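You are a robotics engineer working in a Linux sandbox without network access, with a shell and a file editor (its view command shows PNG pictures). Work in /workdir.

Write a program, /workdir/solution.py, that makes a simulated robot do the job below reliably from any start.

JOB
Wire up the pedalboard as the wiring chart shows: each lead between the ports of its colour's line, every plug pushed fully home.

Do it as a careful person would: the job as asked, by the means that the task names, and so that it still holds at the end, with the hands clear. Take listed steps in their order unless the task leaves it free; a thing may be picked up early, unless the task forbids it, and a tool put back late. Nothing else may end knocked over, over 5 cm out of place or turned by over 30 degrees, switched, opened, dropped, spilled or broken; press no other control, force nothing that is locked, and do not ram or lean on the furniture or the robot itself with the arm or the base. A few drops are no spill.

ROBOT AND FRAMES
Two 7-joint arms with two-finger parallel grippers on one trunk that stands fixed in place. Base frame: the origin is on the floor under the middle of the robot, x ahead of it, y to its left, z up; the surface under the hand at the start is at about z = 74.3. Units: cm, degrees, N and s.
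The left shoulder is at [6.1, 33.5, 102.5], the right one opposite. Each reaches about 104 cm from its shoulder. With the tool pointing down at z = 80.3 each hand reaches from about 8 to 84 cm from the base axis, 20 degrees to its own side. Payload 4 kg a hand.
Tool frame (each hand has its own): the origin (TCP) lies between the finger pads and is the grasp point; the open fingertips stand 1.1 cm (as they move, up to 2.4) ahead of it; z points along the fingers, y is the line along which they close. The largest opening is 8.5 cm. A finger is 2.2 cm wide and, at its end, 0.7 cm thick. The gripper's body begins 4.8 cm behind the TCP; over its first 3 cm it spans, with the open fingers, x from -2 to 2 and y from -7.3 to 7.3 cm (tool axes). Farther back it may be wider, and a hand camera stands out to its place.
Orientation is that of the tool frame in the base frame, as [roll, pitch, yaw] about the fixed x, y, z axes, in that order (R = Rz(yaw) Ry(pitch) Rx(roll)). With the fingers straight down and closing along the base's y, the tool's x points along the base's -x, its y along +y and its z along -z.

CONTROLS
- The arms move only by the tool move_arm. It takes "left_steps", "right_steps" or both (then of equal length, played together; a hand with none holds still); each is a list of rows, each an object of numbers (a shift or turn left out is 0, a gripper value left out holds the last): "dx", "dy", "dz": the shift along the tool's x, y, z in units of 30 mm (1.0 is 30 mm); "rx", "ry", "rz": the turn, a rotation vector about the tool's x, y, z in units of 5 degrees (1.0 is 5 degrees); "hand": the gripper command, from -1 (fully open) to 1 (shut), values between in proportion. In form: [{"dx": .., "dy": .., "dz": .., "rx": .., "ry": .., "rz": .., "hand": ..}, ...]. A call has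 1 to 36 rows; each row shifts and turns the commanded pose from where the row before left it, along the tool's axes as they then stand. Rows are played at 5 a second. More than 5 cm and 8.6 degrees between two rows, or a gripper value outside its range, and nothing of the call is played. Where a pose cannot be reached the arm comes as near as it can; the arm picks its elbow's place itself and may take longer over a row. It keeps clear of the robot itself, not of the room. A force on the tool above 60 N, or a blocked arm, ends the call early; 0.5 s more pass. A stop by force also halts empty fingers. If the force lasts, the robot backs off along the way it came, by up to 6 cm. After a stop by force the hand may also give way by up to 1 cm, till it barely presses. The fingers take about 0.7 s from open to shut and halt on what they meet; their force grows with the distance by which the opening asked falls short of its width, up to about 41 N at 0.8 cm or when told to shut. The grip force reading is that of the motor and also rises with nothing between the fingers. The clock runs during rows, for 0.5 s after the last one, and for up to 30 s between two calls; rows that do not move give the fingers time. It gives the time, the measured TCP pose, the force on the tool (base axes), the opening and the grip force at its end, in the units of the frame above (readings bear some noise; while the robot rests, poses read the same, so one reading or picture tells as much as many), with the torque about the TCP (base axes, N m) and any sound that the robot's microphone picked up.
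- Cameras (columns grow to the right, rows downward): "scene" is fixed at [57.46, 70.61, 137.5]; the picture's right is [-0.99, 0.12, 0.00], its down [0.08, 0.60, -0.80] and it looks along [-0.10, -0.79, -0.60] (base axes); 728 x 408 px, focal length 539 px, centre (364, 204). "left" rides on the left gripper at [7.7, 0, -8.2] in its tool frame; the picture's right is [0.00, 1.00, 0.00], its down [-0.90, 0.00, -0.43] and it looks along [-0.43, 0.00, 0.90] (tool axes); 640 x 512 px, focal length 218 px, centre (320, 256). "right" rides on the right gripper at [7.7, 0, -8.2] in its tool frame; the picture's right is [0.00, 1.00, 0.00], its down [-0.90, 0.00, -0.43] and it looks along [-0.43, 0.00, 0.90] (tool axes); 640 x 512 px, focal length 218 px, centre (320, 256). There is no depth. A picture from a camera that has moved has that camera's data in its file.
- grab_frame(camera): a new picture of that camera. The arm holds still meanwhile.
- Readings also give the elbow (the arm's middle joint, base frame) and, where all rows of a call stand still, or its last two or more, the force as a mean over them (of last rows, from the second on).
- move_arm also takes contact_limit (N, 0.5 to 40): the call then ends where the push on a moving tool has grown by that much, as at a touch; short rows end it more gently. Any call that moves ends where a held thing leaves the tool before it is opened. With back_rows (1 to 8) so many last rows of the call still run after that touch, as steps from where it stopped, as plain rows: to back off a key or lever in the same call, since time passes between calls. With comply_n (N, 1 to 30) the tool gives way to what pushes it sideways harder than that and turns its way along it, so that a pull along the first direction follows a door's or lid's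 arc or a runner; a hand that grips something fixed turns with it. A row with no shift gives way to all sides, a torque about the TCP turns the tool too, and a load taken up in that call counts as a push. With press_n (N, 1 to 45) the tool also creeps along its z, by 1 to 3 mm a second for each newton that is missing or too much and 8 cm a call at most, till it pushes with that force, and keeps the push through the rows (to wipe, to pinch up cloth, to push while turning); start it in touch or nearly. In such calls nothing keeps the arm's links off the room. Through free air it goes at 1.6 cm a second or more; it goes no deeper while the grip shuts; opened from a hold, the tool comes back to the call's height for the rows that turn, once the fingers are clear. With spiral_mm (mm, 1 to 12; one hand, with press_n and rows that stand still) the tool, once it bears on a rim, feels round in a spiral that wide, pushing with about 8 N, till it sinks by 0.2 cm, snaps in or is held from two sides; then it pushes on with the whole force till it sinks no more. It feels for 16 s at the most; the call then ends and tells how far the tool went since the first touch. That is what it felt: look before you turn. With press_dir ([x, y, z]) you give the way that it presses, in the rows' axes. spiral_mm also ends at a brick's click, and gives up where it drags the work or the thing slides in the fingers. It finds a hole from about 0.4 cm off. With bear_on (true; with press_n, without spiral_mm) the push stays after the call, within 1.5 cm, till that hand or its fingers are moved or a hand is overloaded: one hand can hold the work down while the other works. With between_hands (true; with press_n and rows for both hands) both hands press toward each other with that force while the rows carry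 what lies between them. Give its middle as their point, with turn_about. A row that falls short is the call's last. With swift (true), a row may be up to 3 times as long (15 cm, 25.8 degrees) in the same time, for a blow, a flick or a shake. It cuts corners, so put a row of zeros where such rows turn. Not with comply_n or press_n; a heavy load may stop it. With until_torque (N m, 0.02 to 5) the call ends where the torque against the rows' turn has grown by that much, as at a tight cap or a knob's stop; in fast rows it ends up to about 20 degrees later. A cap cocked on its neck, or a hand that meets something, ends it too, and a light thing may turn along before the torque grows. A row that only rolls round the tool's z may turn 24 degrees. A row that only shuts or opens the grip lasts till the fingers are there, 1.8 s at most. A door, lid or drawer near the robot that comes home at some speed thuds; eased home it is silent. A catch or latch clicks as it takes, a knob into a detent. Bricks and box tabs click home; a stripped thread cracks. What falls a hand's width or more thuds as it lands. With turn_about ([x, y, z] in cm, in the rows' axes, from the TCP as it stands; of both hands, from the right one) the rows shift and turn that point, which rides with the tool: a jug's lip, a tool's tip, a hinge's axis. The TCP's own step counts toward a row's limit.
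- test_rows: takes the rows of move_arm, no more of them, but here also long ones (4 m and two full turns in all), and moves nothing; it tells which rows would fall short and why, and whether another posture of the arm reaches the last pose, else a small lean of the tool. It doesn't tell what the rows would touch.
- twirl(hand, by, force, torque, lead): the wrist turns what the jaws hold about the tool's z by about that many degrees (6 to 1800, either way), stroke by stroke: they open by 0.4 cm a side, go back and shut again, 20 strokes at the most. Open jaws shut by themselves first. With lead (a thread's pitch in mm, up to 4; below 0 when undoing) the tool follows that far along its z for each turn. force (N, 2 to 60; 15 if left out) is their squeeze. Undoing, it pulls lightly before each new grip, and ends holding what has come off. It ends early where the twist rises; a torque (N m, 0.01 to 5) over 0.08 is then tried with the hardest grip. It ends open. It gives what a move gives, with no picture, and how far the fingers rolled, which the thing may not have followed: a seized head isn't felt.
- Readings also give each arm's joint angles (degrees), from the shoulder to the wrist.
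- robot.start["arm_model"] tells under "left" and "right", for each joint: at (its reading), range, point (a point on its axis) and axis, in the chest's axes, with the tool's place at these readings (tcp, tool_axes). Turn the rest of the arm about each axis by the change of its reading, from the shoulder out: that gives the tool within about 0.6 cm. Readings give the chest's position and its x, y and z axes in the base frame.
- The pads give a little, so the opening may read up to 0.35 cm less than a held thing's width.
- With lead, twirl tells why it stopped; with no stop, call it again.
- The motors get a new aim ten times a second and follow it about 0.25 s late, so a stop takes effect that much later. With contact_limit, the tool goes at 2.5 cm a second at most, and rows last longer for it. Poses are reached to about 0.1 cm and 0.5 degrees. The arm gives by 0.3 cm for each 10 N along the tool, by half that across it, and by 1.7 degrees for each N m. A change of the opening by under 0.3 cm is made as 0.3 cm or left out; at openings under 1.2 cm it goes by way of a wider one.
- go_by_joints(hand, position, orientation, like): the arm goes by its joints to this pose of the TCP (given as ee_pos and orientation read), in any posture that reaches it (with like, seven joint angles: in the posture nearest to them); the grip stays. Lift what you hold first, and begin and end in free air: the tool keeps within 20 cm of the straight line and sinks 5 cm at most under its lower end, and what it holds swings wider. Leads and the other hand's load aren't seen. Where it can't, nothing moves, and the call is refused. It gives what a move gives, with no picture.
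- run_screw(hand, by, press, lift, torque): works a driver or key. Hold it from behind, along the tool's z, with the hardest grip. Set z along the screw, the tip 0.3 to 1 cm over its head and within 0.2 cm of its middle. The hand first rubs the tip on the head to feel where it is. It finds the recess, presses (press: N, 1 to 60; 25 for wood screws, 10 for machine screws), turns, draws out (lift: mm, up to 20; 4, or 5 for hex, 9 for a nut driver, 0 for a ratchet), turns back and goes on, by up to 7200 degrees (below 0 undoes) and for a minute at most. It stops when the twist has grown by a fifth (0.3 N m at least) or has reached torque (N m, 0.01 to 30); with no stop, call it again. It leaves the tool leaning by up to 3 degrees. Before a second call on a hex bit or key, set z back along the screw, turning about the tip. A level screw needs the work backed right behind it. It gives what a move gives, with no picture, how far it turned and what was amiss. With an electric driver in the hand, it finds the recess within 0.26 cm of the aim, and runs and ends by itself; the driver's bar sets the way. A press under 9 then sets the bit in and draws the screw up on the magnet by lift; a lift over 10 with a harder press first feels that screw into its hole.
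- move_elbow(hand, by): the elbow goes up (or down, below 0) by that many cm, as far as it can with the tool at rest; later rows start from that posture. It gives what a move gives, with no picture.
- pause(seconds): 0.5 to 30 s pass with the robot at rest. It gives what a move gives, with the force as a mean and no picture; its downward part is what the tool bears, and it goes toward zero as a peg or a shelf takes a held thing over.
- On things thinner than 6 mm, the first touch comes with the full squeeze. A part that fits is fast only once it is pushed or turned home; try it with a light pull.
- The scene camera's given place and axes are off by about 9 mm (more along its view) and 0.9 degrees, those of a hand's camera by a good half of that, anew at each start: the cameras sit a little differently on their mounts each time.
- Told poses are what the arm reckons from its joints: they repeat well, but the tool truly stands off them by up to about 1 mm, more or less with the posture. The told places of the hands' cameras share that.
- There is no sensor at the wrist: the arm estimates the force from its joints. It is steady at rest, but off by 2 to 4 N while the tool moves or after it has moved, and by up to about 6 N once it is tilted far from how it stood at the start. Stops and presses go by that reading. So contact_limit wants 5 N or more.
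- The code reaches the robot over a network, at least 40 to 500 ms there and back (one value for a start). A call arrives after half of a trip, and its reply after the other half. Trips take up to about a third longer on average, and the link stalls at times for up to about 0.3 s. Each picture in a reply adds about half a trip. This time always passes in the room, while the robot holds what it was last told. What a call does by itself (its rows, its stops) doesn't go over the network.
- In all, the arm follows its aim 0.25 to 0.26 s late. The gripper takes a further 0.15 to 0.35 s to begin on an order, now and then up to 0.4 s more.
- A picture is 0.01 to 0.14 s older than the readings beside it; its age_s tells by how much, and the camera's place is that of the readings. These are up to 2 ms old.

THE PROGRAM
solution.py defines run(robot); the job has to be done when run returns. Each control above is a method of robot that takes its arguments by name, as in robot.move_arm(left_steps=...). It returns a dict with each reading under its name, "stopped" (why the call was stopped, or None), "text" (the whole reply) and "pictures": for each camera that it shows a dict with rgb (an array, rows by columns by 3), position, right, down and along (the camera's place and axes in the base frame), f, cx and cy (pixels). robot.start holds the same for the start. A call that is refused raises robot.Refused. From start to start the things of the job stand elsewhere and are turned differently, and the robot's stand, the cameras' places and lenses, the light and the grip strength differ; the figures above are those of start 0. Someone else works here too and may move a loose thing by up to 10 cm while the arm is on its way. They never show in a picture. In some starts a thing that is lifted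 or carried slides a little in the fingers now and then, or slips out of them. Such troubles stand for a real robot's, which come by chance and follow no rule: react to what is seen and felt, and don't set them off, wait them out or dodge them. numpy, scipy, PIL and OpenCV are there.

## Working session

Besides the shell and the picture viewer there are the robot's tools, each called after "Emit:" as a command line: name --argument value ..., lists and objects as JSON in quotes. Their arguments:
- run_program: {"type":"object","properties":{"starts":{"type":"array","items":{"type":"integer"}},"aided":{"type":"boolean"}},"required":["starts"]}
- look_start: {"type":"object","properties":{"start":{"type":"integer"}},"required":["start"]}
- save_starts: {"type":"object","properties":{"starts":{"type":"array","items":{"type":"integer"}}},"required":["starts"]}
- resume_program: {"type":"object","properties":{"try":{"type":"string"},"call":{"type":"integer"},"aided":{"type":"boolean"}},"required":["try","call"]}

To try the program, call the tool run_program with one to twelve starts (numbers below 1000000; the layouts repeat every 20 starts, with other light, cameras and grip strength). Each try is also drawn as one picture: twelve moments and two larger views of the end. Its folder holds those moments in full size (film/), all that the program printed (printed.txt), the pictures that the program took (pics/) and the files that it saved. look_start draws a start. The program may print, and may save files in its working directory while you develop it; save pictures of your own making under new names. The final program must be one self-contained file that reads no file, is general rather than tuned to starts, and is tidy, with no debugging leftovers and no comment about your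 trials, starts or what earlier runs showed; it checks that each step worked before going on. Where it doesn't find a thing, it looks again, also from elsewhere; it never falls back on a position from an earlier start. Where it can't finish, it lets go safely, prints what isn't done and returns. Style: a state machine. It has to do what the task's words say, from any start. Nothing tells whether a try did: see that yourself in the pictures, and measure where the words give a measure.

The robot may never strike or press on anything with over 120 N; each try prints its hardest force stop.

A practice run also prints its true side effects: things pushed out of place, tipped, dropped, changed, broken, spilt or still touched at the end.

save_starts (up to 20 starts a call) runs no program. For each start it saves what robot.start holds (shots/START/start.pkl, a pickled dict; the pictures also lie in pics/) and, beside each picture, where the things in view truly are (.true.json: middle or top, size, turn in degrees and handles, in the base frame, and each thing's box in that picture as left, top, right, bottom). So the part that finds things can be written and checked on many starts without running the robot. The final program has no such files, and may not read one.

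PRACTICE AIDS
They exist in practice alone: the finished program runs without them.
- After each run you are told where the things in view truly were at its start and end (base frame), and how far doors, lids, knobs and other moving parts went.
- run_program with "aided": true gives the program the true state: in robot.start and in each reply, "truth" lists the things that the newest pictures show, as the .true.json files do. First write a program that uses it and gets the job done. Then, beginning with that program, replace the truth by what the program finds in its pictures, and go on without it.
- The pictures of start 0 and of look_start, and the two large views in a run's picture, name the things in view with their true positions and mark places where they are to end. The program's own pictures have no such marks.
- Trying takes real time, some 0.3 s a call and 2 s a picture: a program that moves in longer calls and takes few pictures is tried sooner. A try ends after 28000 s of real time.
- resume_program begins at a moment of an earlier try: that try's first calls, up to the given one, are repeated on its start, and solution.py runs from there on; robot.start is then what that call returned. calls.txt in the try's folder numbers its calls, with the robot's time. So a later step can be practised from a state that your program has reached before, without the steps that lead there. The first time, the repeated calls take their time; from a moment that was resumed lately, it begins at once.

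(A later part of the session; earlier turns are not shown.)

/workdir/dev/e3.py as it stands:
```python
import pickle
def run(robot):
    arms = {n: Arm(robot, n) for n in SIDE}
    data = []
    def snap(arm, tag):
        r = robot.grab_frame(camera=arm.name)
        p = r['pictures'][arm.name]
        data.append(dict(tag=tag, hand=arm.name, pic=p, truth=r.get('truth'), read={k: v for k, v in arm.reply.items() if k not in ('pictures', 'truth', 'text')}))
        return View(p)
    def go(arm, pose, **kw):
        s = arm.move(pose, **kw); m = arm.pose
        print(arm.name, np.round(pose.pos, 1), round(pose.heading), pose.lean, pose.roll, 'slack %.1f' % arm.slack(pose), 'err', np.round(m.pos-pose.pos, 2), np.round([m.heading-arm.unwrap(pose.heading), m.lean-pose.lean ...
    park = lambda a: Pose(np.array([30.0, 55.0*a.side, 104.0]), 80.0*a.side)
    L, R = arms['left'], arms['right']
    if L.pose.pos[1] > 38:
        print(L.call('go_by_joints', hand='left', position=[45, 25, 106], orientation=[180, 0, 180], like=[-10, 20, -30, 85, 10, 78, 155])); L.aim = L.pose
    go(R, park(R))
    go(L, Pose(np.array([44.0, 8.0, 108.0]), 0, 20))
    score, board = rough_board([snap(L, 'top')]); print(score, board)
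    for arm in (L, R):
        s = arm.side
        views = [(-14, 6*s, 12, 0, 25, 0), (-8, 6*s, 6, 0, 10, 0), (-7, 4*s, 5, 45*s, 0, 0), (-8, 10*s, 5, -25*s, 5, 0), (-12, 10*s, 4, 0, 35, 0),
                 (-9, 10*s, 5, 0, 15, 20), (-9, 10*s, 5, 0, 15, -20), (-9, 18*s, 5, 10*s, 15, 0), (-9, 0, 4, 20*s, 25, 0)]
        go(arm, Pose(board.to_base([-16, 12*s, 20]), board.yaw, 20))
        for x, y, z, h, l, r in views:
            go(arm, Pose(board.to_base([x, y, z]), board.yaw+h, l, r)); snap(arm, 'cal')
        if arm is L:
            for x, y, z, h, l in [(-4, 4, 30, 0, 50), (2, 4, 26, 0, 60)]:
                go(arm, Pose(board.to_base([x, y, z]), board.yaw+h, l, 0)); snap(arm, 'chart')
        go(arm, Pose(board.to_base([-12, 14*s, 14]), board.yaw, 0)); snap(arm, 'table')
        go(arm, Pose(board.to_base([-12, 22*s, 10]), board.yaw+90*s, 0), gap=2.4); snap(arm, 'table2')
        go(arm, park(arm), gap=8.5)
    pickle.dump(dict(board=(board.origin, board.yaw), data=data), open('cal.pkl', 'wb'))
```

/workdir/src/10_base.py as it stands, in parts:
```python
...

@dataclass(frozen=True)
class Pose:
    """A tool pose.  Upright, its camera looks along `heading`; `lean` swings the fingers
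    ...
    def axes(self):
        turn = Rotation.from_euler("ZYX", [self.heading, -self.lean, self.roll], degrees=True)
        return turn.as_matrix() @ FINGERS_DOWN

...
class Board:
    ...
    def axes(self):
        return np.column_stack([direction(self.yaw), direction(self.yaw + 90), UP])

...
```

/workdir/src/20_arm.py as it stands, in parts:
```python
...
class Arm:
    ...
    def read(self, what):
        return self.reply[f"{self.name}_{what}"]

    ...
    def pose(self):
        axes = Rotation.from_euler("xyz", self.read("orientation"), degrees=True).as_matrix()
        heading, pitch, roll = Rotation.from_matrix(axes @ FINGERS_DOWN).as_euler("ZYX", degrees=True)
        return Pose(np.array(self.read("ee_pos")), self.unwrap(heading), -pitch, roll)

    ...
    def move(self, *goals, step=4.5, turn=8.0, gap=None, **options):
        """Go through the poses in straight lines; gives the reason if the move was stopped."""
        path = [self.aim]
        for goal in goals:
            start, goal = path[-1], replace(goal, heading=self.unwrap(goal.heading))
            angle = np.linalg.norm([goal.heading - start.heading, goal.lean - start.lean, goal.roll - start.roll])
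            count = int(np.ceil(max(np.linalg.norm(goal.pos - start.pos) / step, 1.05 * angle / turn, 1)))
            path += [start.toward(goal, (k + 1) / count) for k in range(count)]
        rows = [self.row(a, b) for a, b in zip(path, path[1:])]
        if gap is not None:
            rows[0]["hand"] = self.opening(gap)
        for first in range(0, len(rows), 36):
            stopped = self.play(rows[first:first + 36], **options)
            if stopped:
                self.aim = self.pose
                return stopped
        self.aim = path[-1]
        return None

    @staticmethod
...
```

```bash
cd /workdir && python3 - <<'EOF'
s=open('src/20_arm.py').read()
s=s.replace('''        self.aim = path[-1]
        return None
''','''        self.aim, there = path[-1], self.pose
        give = 0.04 * np.linalg.norm(self.force)
        if np.linalg.norm(there.pos - self.aim.pos) > 0.3 + give or angle_between(there, self.aim) > 1.0 + 4 * give:
            self.aim = there
            return "fell short"
        return None
''')
open('src/20_arm.py','w').write(s)
s=open('src/10_base.py').read()
s=s.replace('''@dataclass(frozen=True)
class Board:''','''def angle_between(a, b):
    return np.degrees(Rotation.from_matrix(a.axes.T @ b.axes).magnitude())


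@dataclass(frozen=True)
class Board:''')
open('src/10_base.py','w').write(s)
s=open('dev/e3.py').read()
s=s.replace("print(arm.name, np.round","log(arm.name, np.round").replace("def run(robot):","def log(*a): print(*a, file=open('log.txt','a'))\ndef run(robot):")
s=s.replace("""[(-14, 6*s, 12, 0, 25, 0), (-8, 6*s, 6, 0, 10, 0), (-7, 4*s, 5, 45*s, 0, 0), (-8, 10*s, 5, -25*s, 5, 0), (-12, 10*s, 4, 0, 35, 0),
                 (-9, 10*s, 5, 0, 15, 20), (-9, 10*s, 5, 0, 15, -20), (-9, 18*s, 5, 10*s, 15, 0), (-9, 0, 4, 20*s, 25, 0)]""",
"""[(-10, 4*s, 12, 5*s, 20, 0), (-7, 6*s, 7, 0, 0, 0), (-7, 4*s, 6, 45*s, 0, 0), (-7, 6*s, 6, -20*s, 5, 0), (-8, 4*s, 4, 10*s, 25, 0),
                 (-8, 8*s, 6, 5*s, 10, 20), (-8, 8*s, 6, 5*s, 10, -20), (-8, 16*s, 6, 15*s, 10, 0)]""")
s=s.replace("[(-4, 4, 30, 0, 50), (2, 4, 26, 0, 60)]","[(0, 4, 28, 0, 25), (2, 4, 24, 0, 35)]").replace("[-16, 12*s, 20]","[-12, 8*s, 20]").replace("print(score, board)","log(score, board)")
s=s.replace("    pickle.dump(","""    if board.origin[0] > 66 and board.origin[1] > 12:
        for gap in (2.4, 1.2):
            for hd in (90, 180):
                go(L, Pose(np.array([45.0, 12, 100]), hd), gap=gap)
                go(R, Pose(np.array([45.0, -14, 97]), 0, 0, 0)); go(R, Pose(np.array([50.0, -12, 102]), 0, 0, 60)); snap(R, 'grip')
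                data[-1]['other'] = (L.pose.pos, L.pose.axes, L.gap)
    pickle.dump(""")
open('dev/e3.py','w').write(s)
EOF
cat src/*.py dev/e3.py > solution.py
```

```text
(no output)
```

Emit:
run_program --starts '[0,2,4,5,7,9,11,14,16,17]' --aided true

```text
start 0: the program ran to its end; ended at 58 s after 51 calls; force stops 0; side effects: none; picture: runs/008_start0/film.png
truly, at the start (base frame, cm): yellow patch lead middle [29.4, -5.0, 74.3]; yellow plug middle [26.8, 15.2, 74.6], turned 15.0 degrees; yellow plug middle [32.4, -25.2, 74.6], turned 28.0 degrees; green patch lead middle [40.8, 0.1, 74.3]; green plug middle [40.4, 20.5, 74.6], turned 12.0 degrees; green plug middle [41.5, -20.3, 74.6], turned 8.0 degrees; red power lead middle [44.0, -10.3, 74.3]; red plug middle [43.3, 12.1, 74.6], turned 74.0 degrees; red plug middle [45.0, -32.7, 74.6], turned 13.0 degrees; white power lead middle [50.7, -9.3, 74.3]; white plug middle [50.3, 13.1, 74.6], turned 15.0 degrees; white plug middle [51.4, -31.6, 74.6], turned 9.0 degrees; blue duster middle [48.3, -63.1, 76.4], its own corners [[52.3, -61.2, 74.4], [45.9, -53.4, 74.4], [54.6, -62.8, 76.7], [44.5, -74.9, 74.4]], 22% lying open
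truly, at the end (base frame, cm): yellow patch lead middle [29.4, -5.0, 74.3]; yellow plug middle [26.8, 15.2, 74.6], turned 15.0 degrees; yellow plug middle [32.4, -25.2, 74.6], turned 28.0 degrees; green patch lead middle [40.8, 0.1, 74.3]; green plug middle [40.4, 20.5, 74.6], turned 12.0 degrees; green plug middle [41.5, -20.3, 74.6], turned 8.0 degrees; red power lead middle [44.0, -10.3, 74.3]; red plug middle [43.3, 12.1, 74.6], turned 74.0 degrees; red plug middle [45.0, -32.7, 74.6], turned 13.0 degrees; white power lead middle [50.7, -9.3, 74.3]; white plug middle [50.3, 13.1, 74.6], turned 15.0 degrees; white plug middle [51.4, -31.6, 74.6], turned 9.0 degrees; blue duster middle [48.3, -63.1, 76.4], its own corners [[52.3, -61.2, 74.4], [45.9, -53.4, 74.4], [54.6, -62.8, 76.7], [44.5, -74.9, 74.4]], 22% lying open; cleaner bottle middle [33.5, -83.4, 79.4], turned -90.0 degrees; polish bottle middle [42.0, -83.4, 79.4], turned -90.0 degrees; fret oil bottle middle [50.5, -83.4, 79.4], turned -90.0 degrees

start 2: the program ran to its end; ended at 100 s after 67 calls; force stops 0; side effects: none; picture: runs/008_start2/film.png
truly, at the start (base frame, cm): yellow patch lead middle [42.4, 11.9, 74.3]; yellow plug middle [44.3, 32.2, 74.6], turned 3.0 degrees; yellow plug middle [40.9, -8.5, 74.6], turned 16.0 degrees; green patch lead middle [57.5, 13.7, 74.3]; green plug middle [58.6, 34.0, 74.6], turned 8.0 degrees; green plug middle [56.5, -6.7, 74.6], turned 4.0 degrees; red power lead middle [54.1, 7.4, 74.3]; red plug middle [53.5, 29.8, 74.6], turned 74.0 degrees; red plug middle [55.0, -15.0, 74.6], turned 13.0 degrees; white power lead middle [66.3, 14.6, 74.3]; white plug middle [66.9, 36.9, 74.6], turned 12.0 degrees; white plug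 middle [65.9, -7.8, 74.6], turned 6.0 degrees
truly, at the end (base frame, cm): yellow patch lead middle [42.4, 11.9, 74.3]; yellow plug middle [44.3, 32.2, 74.6], turned 3.0 degrees; yellow plug middle [40.9, -8.5, 74.6], turned 16.0 degrees; green patch lead middle [57.5, 13.7, 74.3]; green plug middle [58.6, 34.0, 74.6], turned 8.0 degrees; green plug middle [56.5, -6.7, 74.6], turned 4.0 degrees; red power lead middle [54.1, 7.4, 74.3]; red plug middle [53.5, 29.8, 74.6], turned 74.0 degrees; red plug middle [55.0, -15.0, 74.6], turned 13.0 degrees; white power lead middle [66.3, 14.6, 74.3]; white plug middle [66.9, 36.9, 74.6], turned 12.0 degrees; white plug middle [65.9, -7.8, 74.6], turned 6.0 degrees

start 4: the program ran to its end; ended at 60 s after 51 calls; force stops 0; side effects: none; picture: runs/008_start4/film.png
truly, at the start (base frame, cm): yellow patch lead middle [30.1, -6.3, 74.3]; yellow plug middle [28.8, 14.1, 74.6], turned 12.0 degrees; yellow plug middle [31.8, -26.6, 74.6], turned 25.0 degrees; green patch lead middle [42.1, -4.9, 74.3]; green plug middle [42.1, 15.6, 74.6], turned 11.0 degrees; green plug middle [42.2, -25.3, 74.6], turned 7.0 degrees; red power lead middle [38.2, -4.1, 74.3]; red plug middle [38.6, 18.3, 74.6], turned 72.0 degrees; red plug middle [38.2, -26.5, 74.6], turned 10.0 degrees; white power lead middle [45.2, 1.5, 74.3]; white plug middle [42.2, 23.7, 74.6], turned 21.0 degrees; white plug middle [48.5, -20.6, 74.6], turned 16.0 degrees; wiring chart middle [82.4, -10.5, 91.1], turned -78.0 degrees; blue duster middle [48.4, -63.1, 76.4], its own corners [[52.3, -61.2, 74.4], [45.9, -53.4, 74.4], [54.6, -62.8, 76.7], [44.6, -74.9, 74.4]], 22% lying open
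truly, at the end (base frame, cm): yellow patch lead middle [30.1, -6.3, 74.3]; yellow plug middle [28.8, 14.1, 74.6], turned 12.0 degrees; yellow plug middle [31.8, -26.6, 74.6], turned 25.0 degrees; green patch lead middle [42.1, -4.9, 74.3]; green plug middle [42.1, 15.6, 74.6], turned 11.0 degrees; green plug middle [42.2, -25.3, 74.6], turned 7.0 degrees; red power lead middle [38.2, -4.1, 74.3]; red plug middle [38.6, 18.3, 74.6], turned 72.0 degrees; red plug middle [38.2, -26.5, 74.6], turned 10.0 degrees; white power lead middle [45.2, 1.5, 74.3]; white plug middle [42.2, 23.7, 74.6], turned 21.0 degrees; white plug middle [48.5, -20.6, 74.6], turned 16.0 degrees; blue duster middle [48.4, -63.1, 76.4], its own corners [[52.3, -61.2, 74.4], [45.9, -53.4, 74.4], [54.6, -62.8, 76.7], [44.6, -74.9, 74.4]], 22% lying open; cleaner bottle middle [33.5, -83.4, 79.4], turned -90.0 degrees; polish bottle middle [42.0, -83.4, 79.4], turned -90.0 degrees; fret oil bottle middle [50.5, -83.4, 79.4], turned -90.0 degrees

start 5: the program ran to its end; ended at 75 s after 51 calls; force stops 0; side effects: none; picture: runs/008_start5/film.png
truly, at the start (base frame, cm): yellow patch lead middle [42.7, 7.1, 74.3]; yellow plug middle [43.3, 27.5, 74.6], turned 6.0 degrees; yellow plug middle [42.5, -13.3, 74.6], turned 19.0 degrees; green patch lead middle [51.8, 11.1, 74.3]; green plug middle [52.3, 31.5, 74.6], turned 10.0 degrees; green plug middle [51.5, -9.2, 74.6], turned 6.0 degrees; red power lead middle [49.2, 1.8, 74.3]; red plug middle [47.5, 24.1, 74.6], turned 77.0 degrees; red plug middle [51.2, -20.5, 74.6], turned 16.0 degrees; white power lead middle [57.9, 4.9, 74.3]; white plug middle [59.8, 27.2, 74.6], turned 9.0 degrees; white plug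 middle [56.3, -17.4, 74.6], turned 3.0 degrees
truly, at the end (base frame, cm): yellow patch lead middle [42.7, 7.1, 74.3]; yellow plug middle [43.3, 27.5, 74.6], turned 6.0 degrees; yellow plug middle [42.5, -13.3, 74.6], turned 19.0 degrees; green patch lead middle [51.8, 11.1, 74.3]; green plug middle [52.3, 31.5, 74.6], turned 10.0 degrees; green plug middle [51.5, -9.2, 74.6], turned 6.0 degrees; red power lead middle [49.2, 1.8, 74.3]; red plug middle [47.5, 24.1, 74.6], turned 77.0 degrees; red plug middle [51.2, -20.5, 74.6], turned 16.0 degrees; white power lead middle [57.9, 4.9, 74.3]; white plug middle [59.8, 27.2, 74.6], turned 9.0 degrees; white plug middle [56.3, -17.4, 74.6], turned 3.0 degrees; cleaner bottle middle [43.5, -73.4, 79.4], turned -90.0 degrees; blue duster middle [58.3, -53.1, 76.4], its own corners [[62.3, -51.2, 74.4], [55.9, -43.4, 74.4], [64.6, -52.8, 76.7], [54.5, -64.9, 74.4]], 22% lying open; fret oil bottle middle [60.5, -73.4, 79.4], turned -90.0 degrees

start 7: the program ran to its end; ended at 67 s after 51 calls; force stops 0; side effects: none; picture: runs/008_start7/film.png
truly, at the start (base frame, cm): yellow patch lead middle [41.3, -6.6, 74.3]; yellow plug middle [39.4, 13.7, 74.6], turned 13.0 degrees; yellow plug middle [43.5, -26.9, 74.6], turned 26.0 degrees; green patch lead middle [51.8, -12.7, 74.3]; green plug middle [48.5, 7.4, 74.6], turned 20.0 degrees; green plug middle [53.0, -33.1, 74.6], turned 7.0 degrees; red power lead middle [60.1, -14.4, 74.3]; red plug middle [58.3, 7.9, 74.6], turned -175.0 degrees; red plug middle [62.3, -36.6, 74.6], turned 7.0 degrees; white power lead middle [54.6, -4.0, 74.3]; white plug middle [49.9, 17.7, 74.6], turned 32.0 degrees; white plug middle [54.2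, -25.6, 74.6], turned 7.0 degrees
truly, at the end (base frame, cm): yellow patch lead middle [41.3, -6.6, 74.3]; yellow plug middle [39.4, 13.7, 74.6], turned 13.0 degrees; yellow plug middle [43.5, -26.9, 74.6], turned 26.0 degrees; green patch lead middle [51.8, -12.7, 74.3]; green plug middle [48.5, 7.4, 74.6], turned 20.0 degrees; green plug middle [53.0, -33.1, 74.6], turned 7.0 degrees; red power lead middle [60.1, -14.4, 74.3]; red plug middle [58.3, 7.9, 74.6], turned -175.0 degrees; red plug middle [62.3, -36.6, 74.6], turned 7.0 degrees; white power lead middle [54.6, -4.0, 74.3]; white plug middle [49.9, 17.7, 74.6], turned 32.0 degrees; white plug middle [54.2, -25.6, 74.6], turned 7.0 degrees; blue duster middle [58.4, -68.1, 76.4], its own corners [[62.3, -66.2, 74.4], [55.9, -58.4, 74.4], [64.6, -67.8, 76.7], [54.6, -79.9, 74.4]], 22% lying open; cleaner bottle middle [43.5, -88.4, 79.4], turned -90.0 degrees

start 9: the program ran to its end; ended at 74 s after 52 calls; force stops 0; side effects: none; picture: runs/008_start9/film.png
truly, at the start (base frame, cm): yellow patch lead middle [30.4, 5.0, 74.4]; yellow plug middle [33.0, 25.2, 74.7], turned 86.0 degrees; yellow plug middle [28.2, -15.3, 74.6], turned 3.0 degrees; green patch lead middle [41.6, 9.0, 74.3]; green plug middle [40.5, 29.4, 74.6], turned 14.0 degrees; green plug middle [42.8, -11.3, 74.6], turned 10.0 degrees; red power lead middle [33.3, 13.3, 74.3]; red plug middle [31.0, 35.6, 74.6], turned 39.0 degrees; red plug middle [35.9, -8.9, 74.6], turned 18.0 degrees; white power lead middle [44.8, 6.1, 74.3]; white plug middle [43.6, 28.4, 74.6], turned 17.0 degrees; white plug middle [46.3, -16.3, 74.6], turned 11.0 degrees
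truly, at the end (base frame, cm): yellow patch lead middle [30.4, 5.0, 74.4]; yellow plug middle [33.0, 25.2, 74.7], turned 86.0 degrees; yellow plug middle [28.2, -15.3, 74.6], turned 3.0 degrees; green patch lead middle [41.6, 9.0, 74.3]; green plug middle [40.5, 29.4, 74.6], turned 14.0 degrees; red power lead middle [33.3, 13.3, 74.3]; red plug middle [31.0, 35.6, 74.6], turned 39.0 degrees; white power lead middle [44.8, 6.1, 74.3]; white plug middle [43.6, 28.4, 74.6], turned 17.0 degrees; cleaner bottle middle [33.5, -68.4, 79.4], turned -90.0 degrees; polish bottle middle [42.0, -68.4, 79.4], turned -90.0 degrees; blue duster middle [48.3, -48.1, 76.4], its own corners [[52.3, -46.2, 74.4], [45.9, -38.4, 74.4], [54.6, -47.8, 76.7], [44.5, -59.9, 74.4]], 22% lying open; fret oil bottle middle [50.5, -68.4, 79.4], turned -90.0 degrees
None

start 11: the program ran to its end; ended at 74 s after 51 calls; force stops 0; side effects: none; picture: runs/008_start11/film.png
truly, at the start (base frame, cm): yellow patch lead middle [35.2, 5.8, 74.3]; yellow plug middle [33.6, 26.1, 74.6], turned 12.0 degrees; yellow plug middle [37.1, -14.5, 74.6], turned 25.0 degrees; green patch lead middle [46.1, 9.2, 74.3]; green plug middle [46.2, 29.6, 74.6], turned 11.0 degrees; green plug middle [46.1, -11.2, 74.6], turned 7.0 degrees; red power lead middle [41.6, 6.7, 74.3]; red plug middle [42.8, 29.1, 74.6], turned 70.0 degrees; red plug middle [40.8, -15.6, 74.6], turned 8.0 degrees; white power lead middle [50.7, 1.7, 74.3]; white plug middle [52.0, 24.1, 74.6], turned 10.0 degrees; white plug middle [49.7, -20.6, 74.6], turned 5.0 degrees; blue duster middle [53.4, -53.1, 76.4], its own corners [[57.3, -51.2, 74.4], [50.9, -43.4, 74.4], [59.6, -52.8, 76.7], [49.6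, -64.9, 74.4]], 22% lying open
truly, at the end (base frame, cm): yellow patch lead middle [35.2, 5.8, 74.3]; yellow plug middle [33.6, 26.1, 74.6], turned 12.0 degrees; yellow plug middle [37.1, -14.5, 74.6], turned 25.0 degrees; green patch lead middle [46.1, 9.2, 74.3]; green plug middle [46.2, 29.6, 74.6], turned 11.0 degrees; green plug middle [46.1, -11.2, 74.6], turned 7.0 degrees; red power lead middle [41.6, 6.7, 74.3]; red plug middle [42.8, 29.1, 74.6], turned 70.0 degrees; red plug middle [40.8, -15.6, 74.6], turned 8.0 degrees; white power lead middle [50.7, 1.7, 74.3]; white plug middle [52.0, 24.1, 74.6], turned 10.0 degrees; white plug middle [49.7, -20.6, 74.6], turned 5.0 degrees; cleaner bottle middle [38.5, -73.4, 79.4], turned -90.0 degrees; polish bottle middle [47.0, -73.4, 79.4], turned -90.0 degrees; blue duster middle [53.4, -53.1, 76.4], its own corners [[57.3, -51.2, 74.4], [50.9, -43.4, 74.4], [59.6, -52.8, 76.7], [49.6, -64.9, 74.4]], 22% lying open; fret oil bottle middle [55.5, -73.4, 79.4], turned -90.0 degrees

start 14: the program ran to its end; ended at 58 s after 51 calls; force stops 0; side effects: none; picture: runs/008_start14/film.png
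truly, at the start (base frame, cm): yellow patch lead middle [26.0, -3.0, 74.3]; yellow plug middle [24.2, 17.3, 74.6], turned 13.0 degrees; yellow plug middle [28.1, -23.3, 74.6], turned 26.0 degrees; green patch lead middle [38.2, -2.7, 74.3]; green plug middle [38.7, 17.7, 74.6], turned 10.0 degrees; green plug middle [37.8, -23.1, 74.6], turned 6.0 degrees; red power lead middle [34.2, -1.9, 74.3]; red plug middle [35.3, 20.4, 74.6], turned 70.0 degrees; red plug middle [33.3, -24.3, 74.6], turned 8.0 degrees; white power lead middle [42.7, -6.2, 74.3]; white plug middle [42.0, 16.2, 74.6], turned 16.0 degrees; white plug middle [43.6, -28.5, 74.6], turned 10.0 degrees; wiring chart middle [73.8, -2.2, 91.1], turned -84.0 degrees
truly, at the end (base frame, cm): yellow patch lead middle [26.0, -3.0, 74.3]; yellow plug middle [24.2, 17.3, 74.6], turned 13.0 degrees; yellow plug middle [28.1, -23.3, 74.6], turned 26.0 degrees; green patch lead middle [38.2, -2.7, 74.3]; green plug middle [38.7, 17.7, 74.6], turned 10.0 degrees; green plug middle [37.8, -23.1, 74.6], turned 6.0 degrees; red power lead middle [34.2, -1.9, 74.3]; red plug middle [35.3, 20.4, 74.6], turned 70.0 degrees; red plug middle [33.3, -24.3, 74.6], turned 8.0 degrees; white power lead middle [42.7, -6.2, 74.3]; white plug middle [42.0, 16.2, 74.6], turned 16.0 degrees; white plug middle [43.6, -28.5, 74.6], turned 10.0 degrees; blue duster middle [43.3, -63.1, 76.4], its own corners [[47.3, -61.2, 74.4], [40.9, -53.4, 74.4], [49.6, -62.8, 76.7], [39.5, -74.9, 74.4]], 22% lying open; cleaner bottle middle [28.5, -83.4, 79.4], turned -90.0 degrees; polish bottle middle [37.0, -83.4, 79.4], turned -90.0 degrees; fret oil bottle middle [45.5, -83.4, 79.4], turned -90.0 degrees

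start 16: the program ran to its end; ended at 72 s after 51 calls; force stops 0; side effects: none; picture: runs/008_start16/film.png
truly, at the start (base frame, cm): yellow patch lead middle [38.5, 5.5, 74.3]; yellow plug middle [38.3, 25.9, 74.6], turned 9.0 degrees; yellow plug middle [39.0, -14.9, 74.6], turned 22.0 degrees; green patch lead middle [51.7, 10.7, 74.5]; green plug middle [56.0, 30.6, 74.6], turned -11.0 degrees; green plug middle [47.7, -9.3, 74.6], turned 170.0 degrees; red power lead middle [42.9, 3.0, 74.3]; red plug middle [43.0, 25.4, 74.6], turned 73.0 degrees; red plug middle [43.0, -19.3, 74.6], turned 11.0 degrees; white power lead middle [53.4, 2.1, 74.3]; white plug middle [50.3, 24.3, 74.6], turned 50.0 degrees; white plug middle [56.8, -20.0, 74.6], turned 17.0 degrees; wiring chart middle [87.5, 1.2, 91.1], turned -72.0 degrees
truly, at the end (base frame, cm): yellow patch lead middle [38.5, 5.5, 74.3]; yellow plug middle [38.3, 25.9, 74.6], turned 9.0 degrees; yellow plug middle [39.0, -14.9, 74.6], turned 22.0 degrees; green patch lead middle [51.7, 10.7, 74.5]; green plug middle [56.0, 30.6, 74.6], turned -11.0 degrees; green plug middle [47.7, -9.3, 74.6], turned 170.0 degrees; red power lead middle [42.9, 3.0, 74.3]; red plug middle [43.0, 25.4, 74.6], turned 73.0 degrees; red plug middle [43.0, -19.3, 74.6], turned 11.0 degrees; white power lead middle [53.4, 2.1, 74.3]; white plug middle [50.3, 24.3, 74.6], turned 50.0 degrees; white plug middle [56.8, -20.0, 74.6], turned 17.0 degrees; cleaner bottle middle [38.5, -73.4, 79.4], turned -90.0 degrees; polish bottle middle [47.0, -73.4, 79.4], turned -90.0 degrees; blue duster middle [53.4, -53.1, 76.4], its own corners [[57.3, -51.2, 74.4], [50.9, -43.4, 74.4], [59.6, -52.8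, 76.7], [49.6, -64.9, 74.4]], 22% lying open; fret oil bottle middle [55.5, -73.4, 79.4], turned -90.0 degrees

start 17: the program ran to its end; ended at 76 s after 51 calls; force stops 0; side effects: none; picture: runs/008_start17/film.png
truly, at the start (base frame, cm): yellow patch lead middle [42.6, -9.0, 74.3]; yellow plug middle [43.8, 11.4, 74.6], turned 5.0 degrees; yellow plug middle [41.8, -29.4, 74.6], turned 18.0 degrees; green patch lead middle [56.8, -8.2, 74.5]; green plug middle [57.0, 12.2, 74.6], turned 179.0 degrees; green plug middle [55.7, -28.4, 74.6], turned 14.0 degrees; red power lead middle [57.5, -10.6, 74.3]; red plug middle [65.4, 10.2, 74.6], turned 9.0 degrees; red plug middle [51.1, -32.1, 74.6], turned -18.0 degrees; white power lead middle [61.0, 0.0, 74.3]; white plug middle [62.0, 22.1, 74.6], turned 9.0 degrees; white plug middle [61.0, -22.3, 74.6], turned 9.0 degrees
truly, at the end (base frame, cm): yellow patch lead middle [42.6, -9.0, 74.3]; yellow plug middle [43.8, 11.4, 74.6], turned 5.0 degrees; yellow plug middle [41.8, -29.4, 74.6], turned 18.0 degrees; green patch lead middle [56.8, -8.2, 74.5]; green plug middle [57.0, 12.2, 74.6], turned 179.0 degrees; green plug middle [55.7, -28.4, 74.6], turned 14.0 degrees; red power lead middle [57.5, -10.6, 74.3]; red plug middle [65.4, 10.2, 74.6], turned 9.0 degrees; red plug middle [51.1, -32.1, 74.6], turned -18.0 degrees; white power lead middle [61.0, 0.0, 74.3]; white plug middle [62.0, 22.1, 74.6], turned 9.0 degrees; white plug middle [61.0, -22.3, 74.6], turned 9.0 degrees; cleaner bottle middle [48.5, -83.4, 79.4], turned -90.0 degrees; blue duster middle [63.3, -63.1, 76.4], its own corners [[67.3, -61.2, 74.4], [60.9, -53.4, 74.4], [69.6, -62.8, 76.7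], [59.5, -74.9, 74.4]], 22% lying open
```

```bash
cd /workdir; ls; ls src dev runs; cat src/10_base.py src/20_arm.py
```

```text
dev
pics
runs
shots
solution.py
src
start0
dev:
base.py
crop.py
e1.py
e2.py
e3.py
pr.sh
show.py
util.py

runs:
002_start0
003_start0
004_start0
005_start0
006_start0
007_start2
007_start9
008_start0
008_start11
008_start14
008_start16
008_start17
008_start2
008_start4
008_start5
008_start7
008_start9

src:
10_base.py
20_arm.py
30_board.py
"""Wire a pedalboard as its chart shows.  Units: cm, degrees, N."""
from dataclasses import dataclass, replace

import cv2
import numpy as np
from scipy import ndimage
from scipy.optimize import least_squares
from scipy.spatial import cKDTree
from scipy.spatial.transform import Rotation

UP = np.array([0.0, 0.0, 1.0])
SIDE = {"left": 1.0, "right": -1.0}
SURFACE = 74.3          # rough height of the table, only for the first look

# The pedalboard in its own frame: x into the devices' fronts, y to the left, z up from the ports.
PORTS = {"POWER 1": 21.7, "POWER 2": 17.3, "FUZZ IN": 11.0, "FUZZ DC": 7.0, "FUZZ OUT": 3.0,
         "ECHO IN": -3.0, "ECHO DC": -7.0, "ECHO OUT": -11.0, "AMP INPUT": -19.0, "AMP PHONES": -25.0}
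PORT_HEIGHT = 4.5       # over the table
DEVICE_TOP = 2.3


class Trouble(Exception):
    """A step did not work out; the state machine decides how to go on."""


# ---------------------------------------------------------------- geometry

def unit(v):
    return np.asarray(v, float) / np.linalg.norm(v)


def direction(heading, pitch=0.0):
    h, p = np.radians([heading, pitch])
    return np.array([np.cos(h) * np.cos(p), np.sin(h) * np.cos(p), np.sin(p)])


def heading_of(v):
    return float(np.degrees(np.arctan2(v[1], v[0])))


def wrap(angle):
    return (angle + 180.0) % 360.0 - 180.0


FINGERS_DOWN = np.diag([-1.0, 1.0, -1.0])


@dataclass(frozen=True)
class Pose:
    """A tool pose.  Upright, its camera looks along `heading`; `lean` swings the fingers
    forward and `roll` swings them to the left."""
    pos: np.ndarray
    heading: float = 0.0
    lean: float = 0.0
    roll: float = 0.0

    @property
    def axes(self):
        turn = Rotation.from_euler("ZYX", [self.heading, -self.lean, self.roll], degrees=True)
        return turn.as_matrix() @ FINGERS_DOWN

    def shifted(self, by):
        return replace(self, pos=self.pos + by)

    def at_height(self, z):
        return replace(self, pos=np.array([self.pos[0], self.pos[1], z]))

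    def toward(self, other, share):
        mix = [a + share * (b - a) for a, b in zip(vars(self).values(), vars(other).values())]
        return Pose(*mix)

    def to_base(self, points):
        return self.pos + np.asarray(points) @ self.axes.T

    def to_tool(self, points):
        return (np.asarray(points) - self.pos) @ self.axes


def angle_between(a, b):
    return np.degrees(Rotation.from_matrix(a.axes.T @ b.axes).magnitude())


@dataclass(frozen=True)
class Board:
    """The pedalboard's frame."""
    origin: np.ndarray
    yaw: float

    @property
    def axes(self):
        return np.column_stack([direction(self.yaw), direction(self.yaw + 90), UP])

    @property
    def table(self):
        return self.origin[2] - PORT_HEIGHT

    def to_base(self, points):
        return self.origin + np.asarray(points, float) @ self.axes.T

    def to_board(self, points):
        return (np.asarray(points) - self.origin) @ self.axes

    def port(self, name):
        return self.to_base([0.0, PORTS[name], 0.0])


class View:
    """One picture.  `mount` corrects the camera's told place: a shift and a turn in its own axes."""

    def __init__(self, picture, mount=np.zeros(6)):
        self.picture = picture
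        self.rgb = np.asarray(picture["rgb"], np.float32)
        self.f = picture["f"]
        self.centre = np.array([picture["cx"], picture["cy"]]) - 0.5
        self.remount(mount)

    def remount(self, mount):
        told = np.column_stack([self.picture[k] for k in ("right", "down", "along")])
        self.eye = self.picture["position"] + told @ mount[:3]
        self.axes = told @ Rotation.from_rotvec(mount[3:], degrees=True).as_matrix()
        return self

    def project(self, points):
        local = (np.asarray(points) - self.eye) @ self.axes
        depth = local[..., 2:]
        return np.where(depth > 1.0, self.centre + self.f * local[..., :2] / np.maximum(depth, 1.0), -1e4)

    def on_plane(self, pixels, point, normal):
        flat = (np.asarray(pixels) - self.centre) / self.f
        rays = np.concatenate([flat, np.ones_like(flat[..., :1])], -1) @ self.axes.T
        return self.eye + rays * (((point - self.eye) @ normal) / (rays @ normal))[..., None]

    def sample(self, points, image=None):
        """The picture's values at a grid of points in space; zero outside it."""
        return resample(self.rgb if image is None else image, self.project(points))


def resample(image, pixels):
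    pixels = pixels.astype(np.float32)
    return cv2.remap(image, pixels[..., 0], pixels[..., 1], cv2.INTER_LINEAR)


def grid(origin, row_axis, col_axis, rows, cols):
    return origin + rows[:, None, None] * row_axis + cols[None, :, None] * col_axis


def hue_and_saturation(rgb):
    hsv = cv2.cvtColor(np.ascontiguousarray(rgb, np.float32) / 255.0, cv2.COLOR_RGB2HSV)
    return hsv[..., 0], hsv[..., 1] * (hsv[..., 2] > 0.14)


# ---------------------------------------------------------------- arms

UPPER_ARM, FOREARM, WRIST_TO_TCP = 42.1, 31.5, 31.0
FULL_GAP = 8.5


class Arm:
    """One arm with its gripper and camera.  `aim` follows the pose that it was last told to hold."""

    def __init__(self, robot, name):
        self.robot, self.name, self.side = robot, name, SIDE[name]
        self.reply = robot.start
        self.mount = np.zeros(6)
        self.shoulder = np.add(robot.start["chest position"], robot.start["arm_model"][name]["point"][1])
        self.aim = self.pose
        self.heard = []

    def read(self, what):
        return self.reply[f"{self.name}_{what}"]

    @property
    def pose(self):
        axes = Rotation.from_euler("xyz", self.read("orientation"), degrees=True).as_matrix()
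        heading, pitch, roll = Rotation.from_matrix(axes @ FINGERS_DOWN).as_euler("ZYX", degrees=True)
        return Pose(np.array(self.read("ee_pos")), self.unwrap(heading), -pitch, roll)

    @property
    def gap(self):
        return self.read("finger_gap")

    @property
    def force(self):
        return np.array(self.read("force"))

    def unwrap(self, heading):
        """The last joint turns outward from straight ahead; give the heading on that side of its stop."""
        return wrap(heading - 100.0 * self.side) + 100.0 * self.side

    def slack(self, pose):
        """How well the pose can be held with the elbow up; below 0 it cannot."""
        span = pose.pos - WRIST_TO_TCP * pose.axes[:, 2] - self.shoulder
        length = np.linalg.norm(span)
        stretch = min(UPPER_ARM + FOREARM - 2.0 - length, length - 25.0)
        if stretch < 0:
            return stretch
        along = (length ** 2 + FOREARM ** 2 - UPPER_ARM ** 2) / (2 * length)
        swing = np.degrees(np.arctan2(0.7 * np.sqrt(FOREARM ** 2 - along ** 2), along))
        twist = self.side * (self.unwrap(pose.heading) - heading_of(span))
        return min(stretch, (twist + swing - 8.0) / 3.0, (325.0 - twist) / 3.0)

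    def call(self, control, **arguments):
        self.reply = getattr(self.robot, control)(**arguments)
        if self.reply.get("heard"):
            self.heard.append(str(self.reply["heard"]))
        return self.reply["stopped"]

    def play(self, rows, **options):
        return self.call("move_arm", **{f"{self.name}_steps": rows}, **options)

    def move(self, *goals, step=4.5, turn=8.0, gap=None, **options):
        """Go through the poses in straight lines; gives the reason if the move was stopped."""
        path = [self.aim]
        for goal in goals:
            start, goal = path[-1], replace(goal, heading=self.unwrap(goal.heading))
            angle = np.linalg.norm([goal.heading - start.heading, goal.lean - start.lean, goal.roll - start.roll])
            count = int(np.ceil(max(np.linalg.norm(goal.pos - start.pos) / step, 1.05 * angle / turn, 1)))
            path += [start.toward(goal, (k + 1) / count) for k in range(count)]
        rows = [self.row(a, b) for a, b in zip(path, path[1:])]
        if gap is not None:
            rows[0]["hand"] = self.opening(gap)
        for first in range(0, len(rows), 36):
            stopped = self.play(rows[first:first + 36], **options)
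            if stopped:
                self.aim = self.pose
                return stopped
        self.aim, there = path[-1], self.pose
        give = 0.04 * np.linalg.norm(self.force)
        if np.linalg.norm(there.pos - self.aim.pos) > 0.3 + give or angle_between(there, self.aim) > 1.0 + 4 * give:
            self.aim = there
            return "fell short"
        return None

    @staticmethod
    def row(start, goal):
        shift = start.to_tool(goal.pos) / 3.0
        turn = Rotation.from_matrix(start.axes.T @ goal.axes).as_rotvec(degrees=True) / 5.0
        return dict(zip(("dx", "dy", "dz", "rx", "ry", "rz"), map(float, [*shift, *turn])))

    @staticmethod
    def opening(gap):
        return float(np.clip(1.0 - 2.0 * gap / FULL_GAP, -1.0, 1.0))

    def set_gap(self, gap):
        self.play([{"hand": self.opening(gap)}])

    def look(self):
        return View(self.robot.grab_frame(camera=self.name)["pictures"][self.name], self.mount)
```

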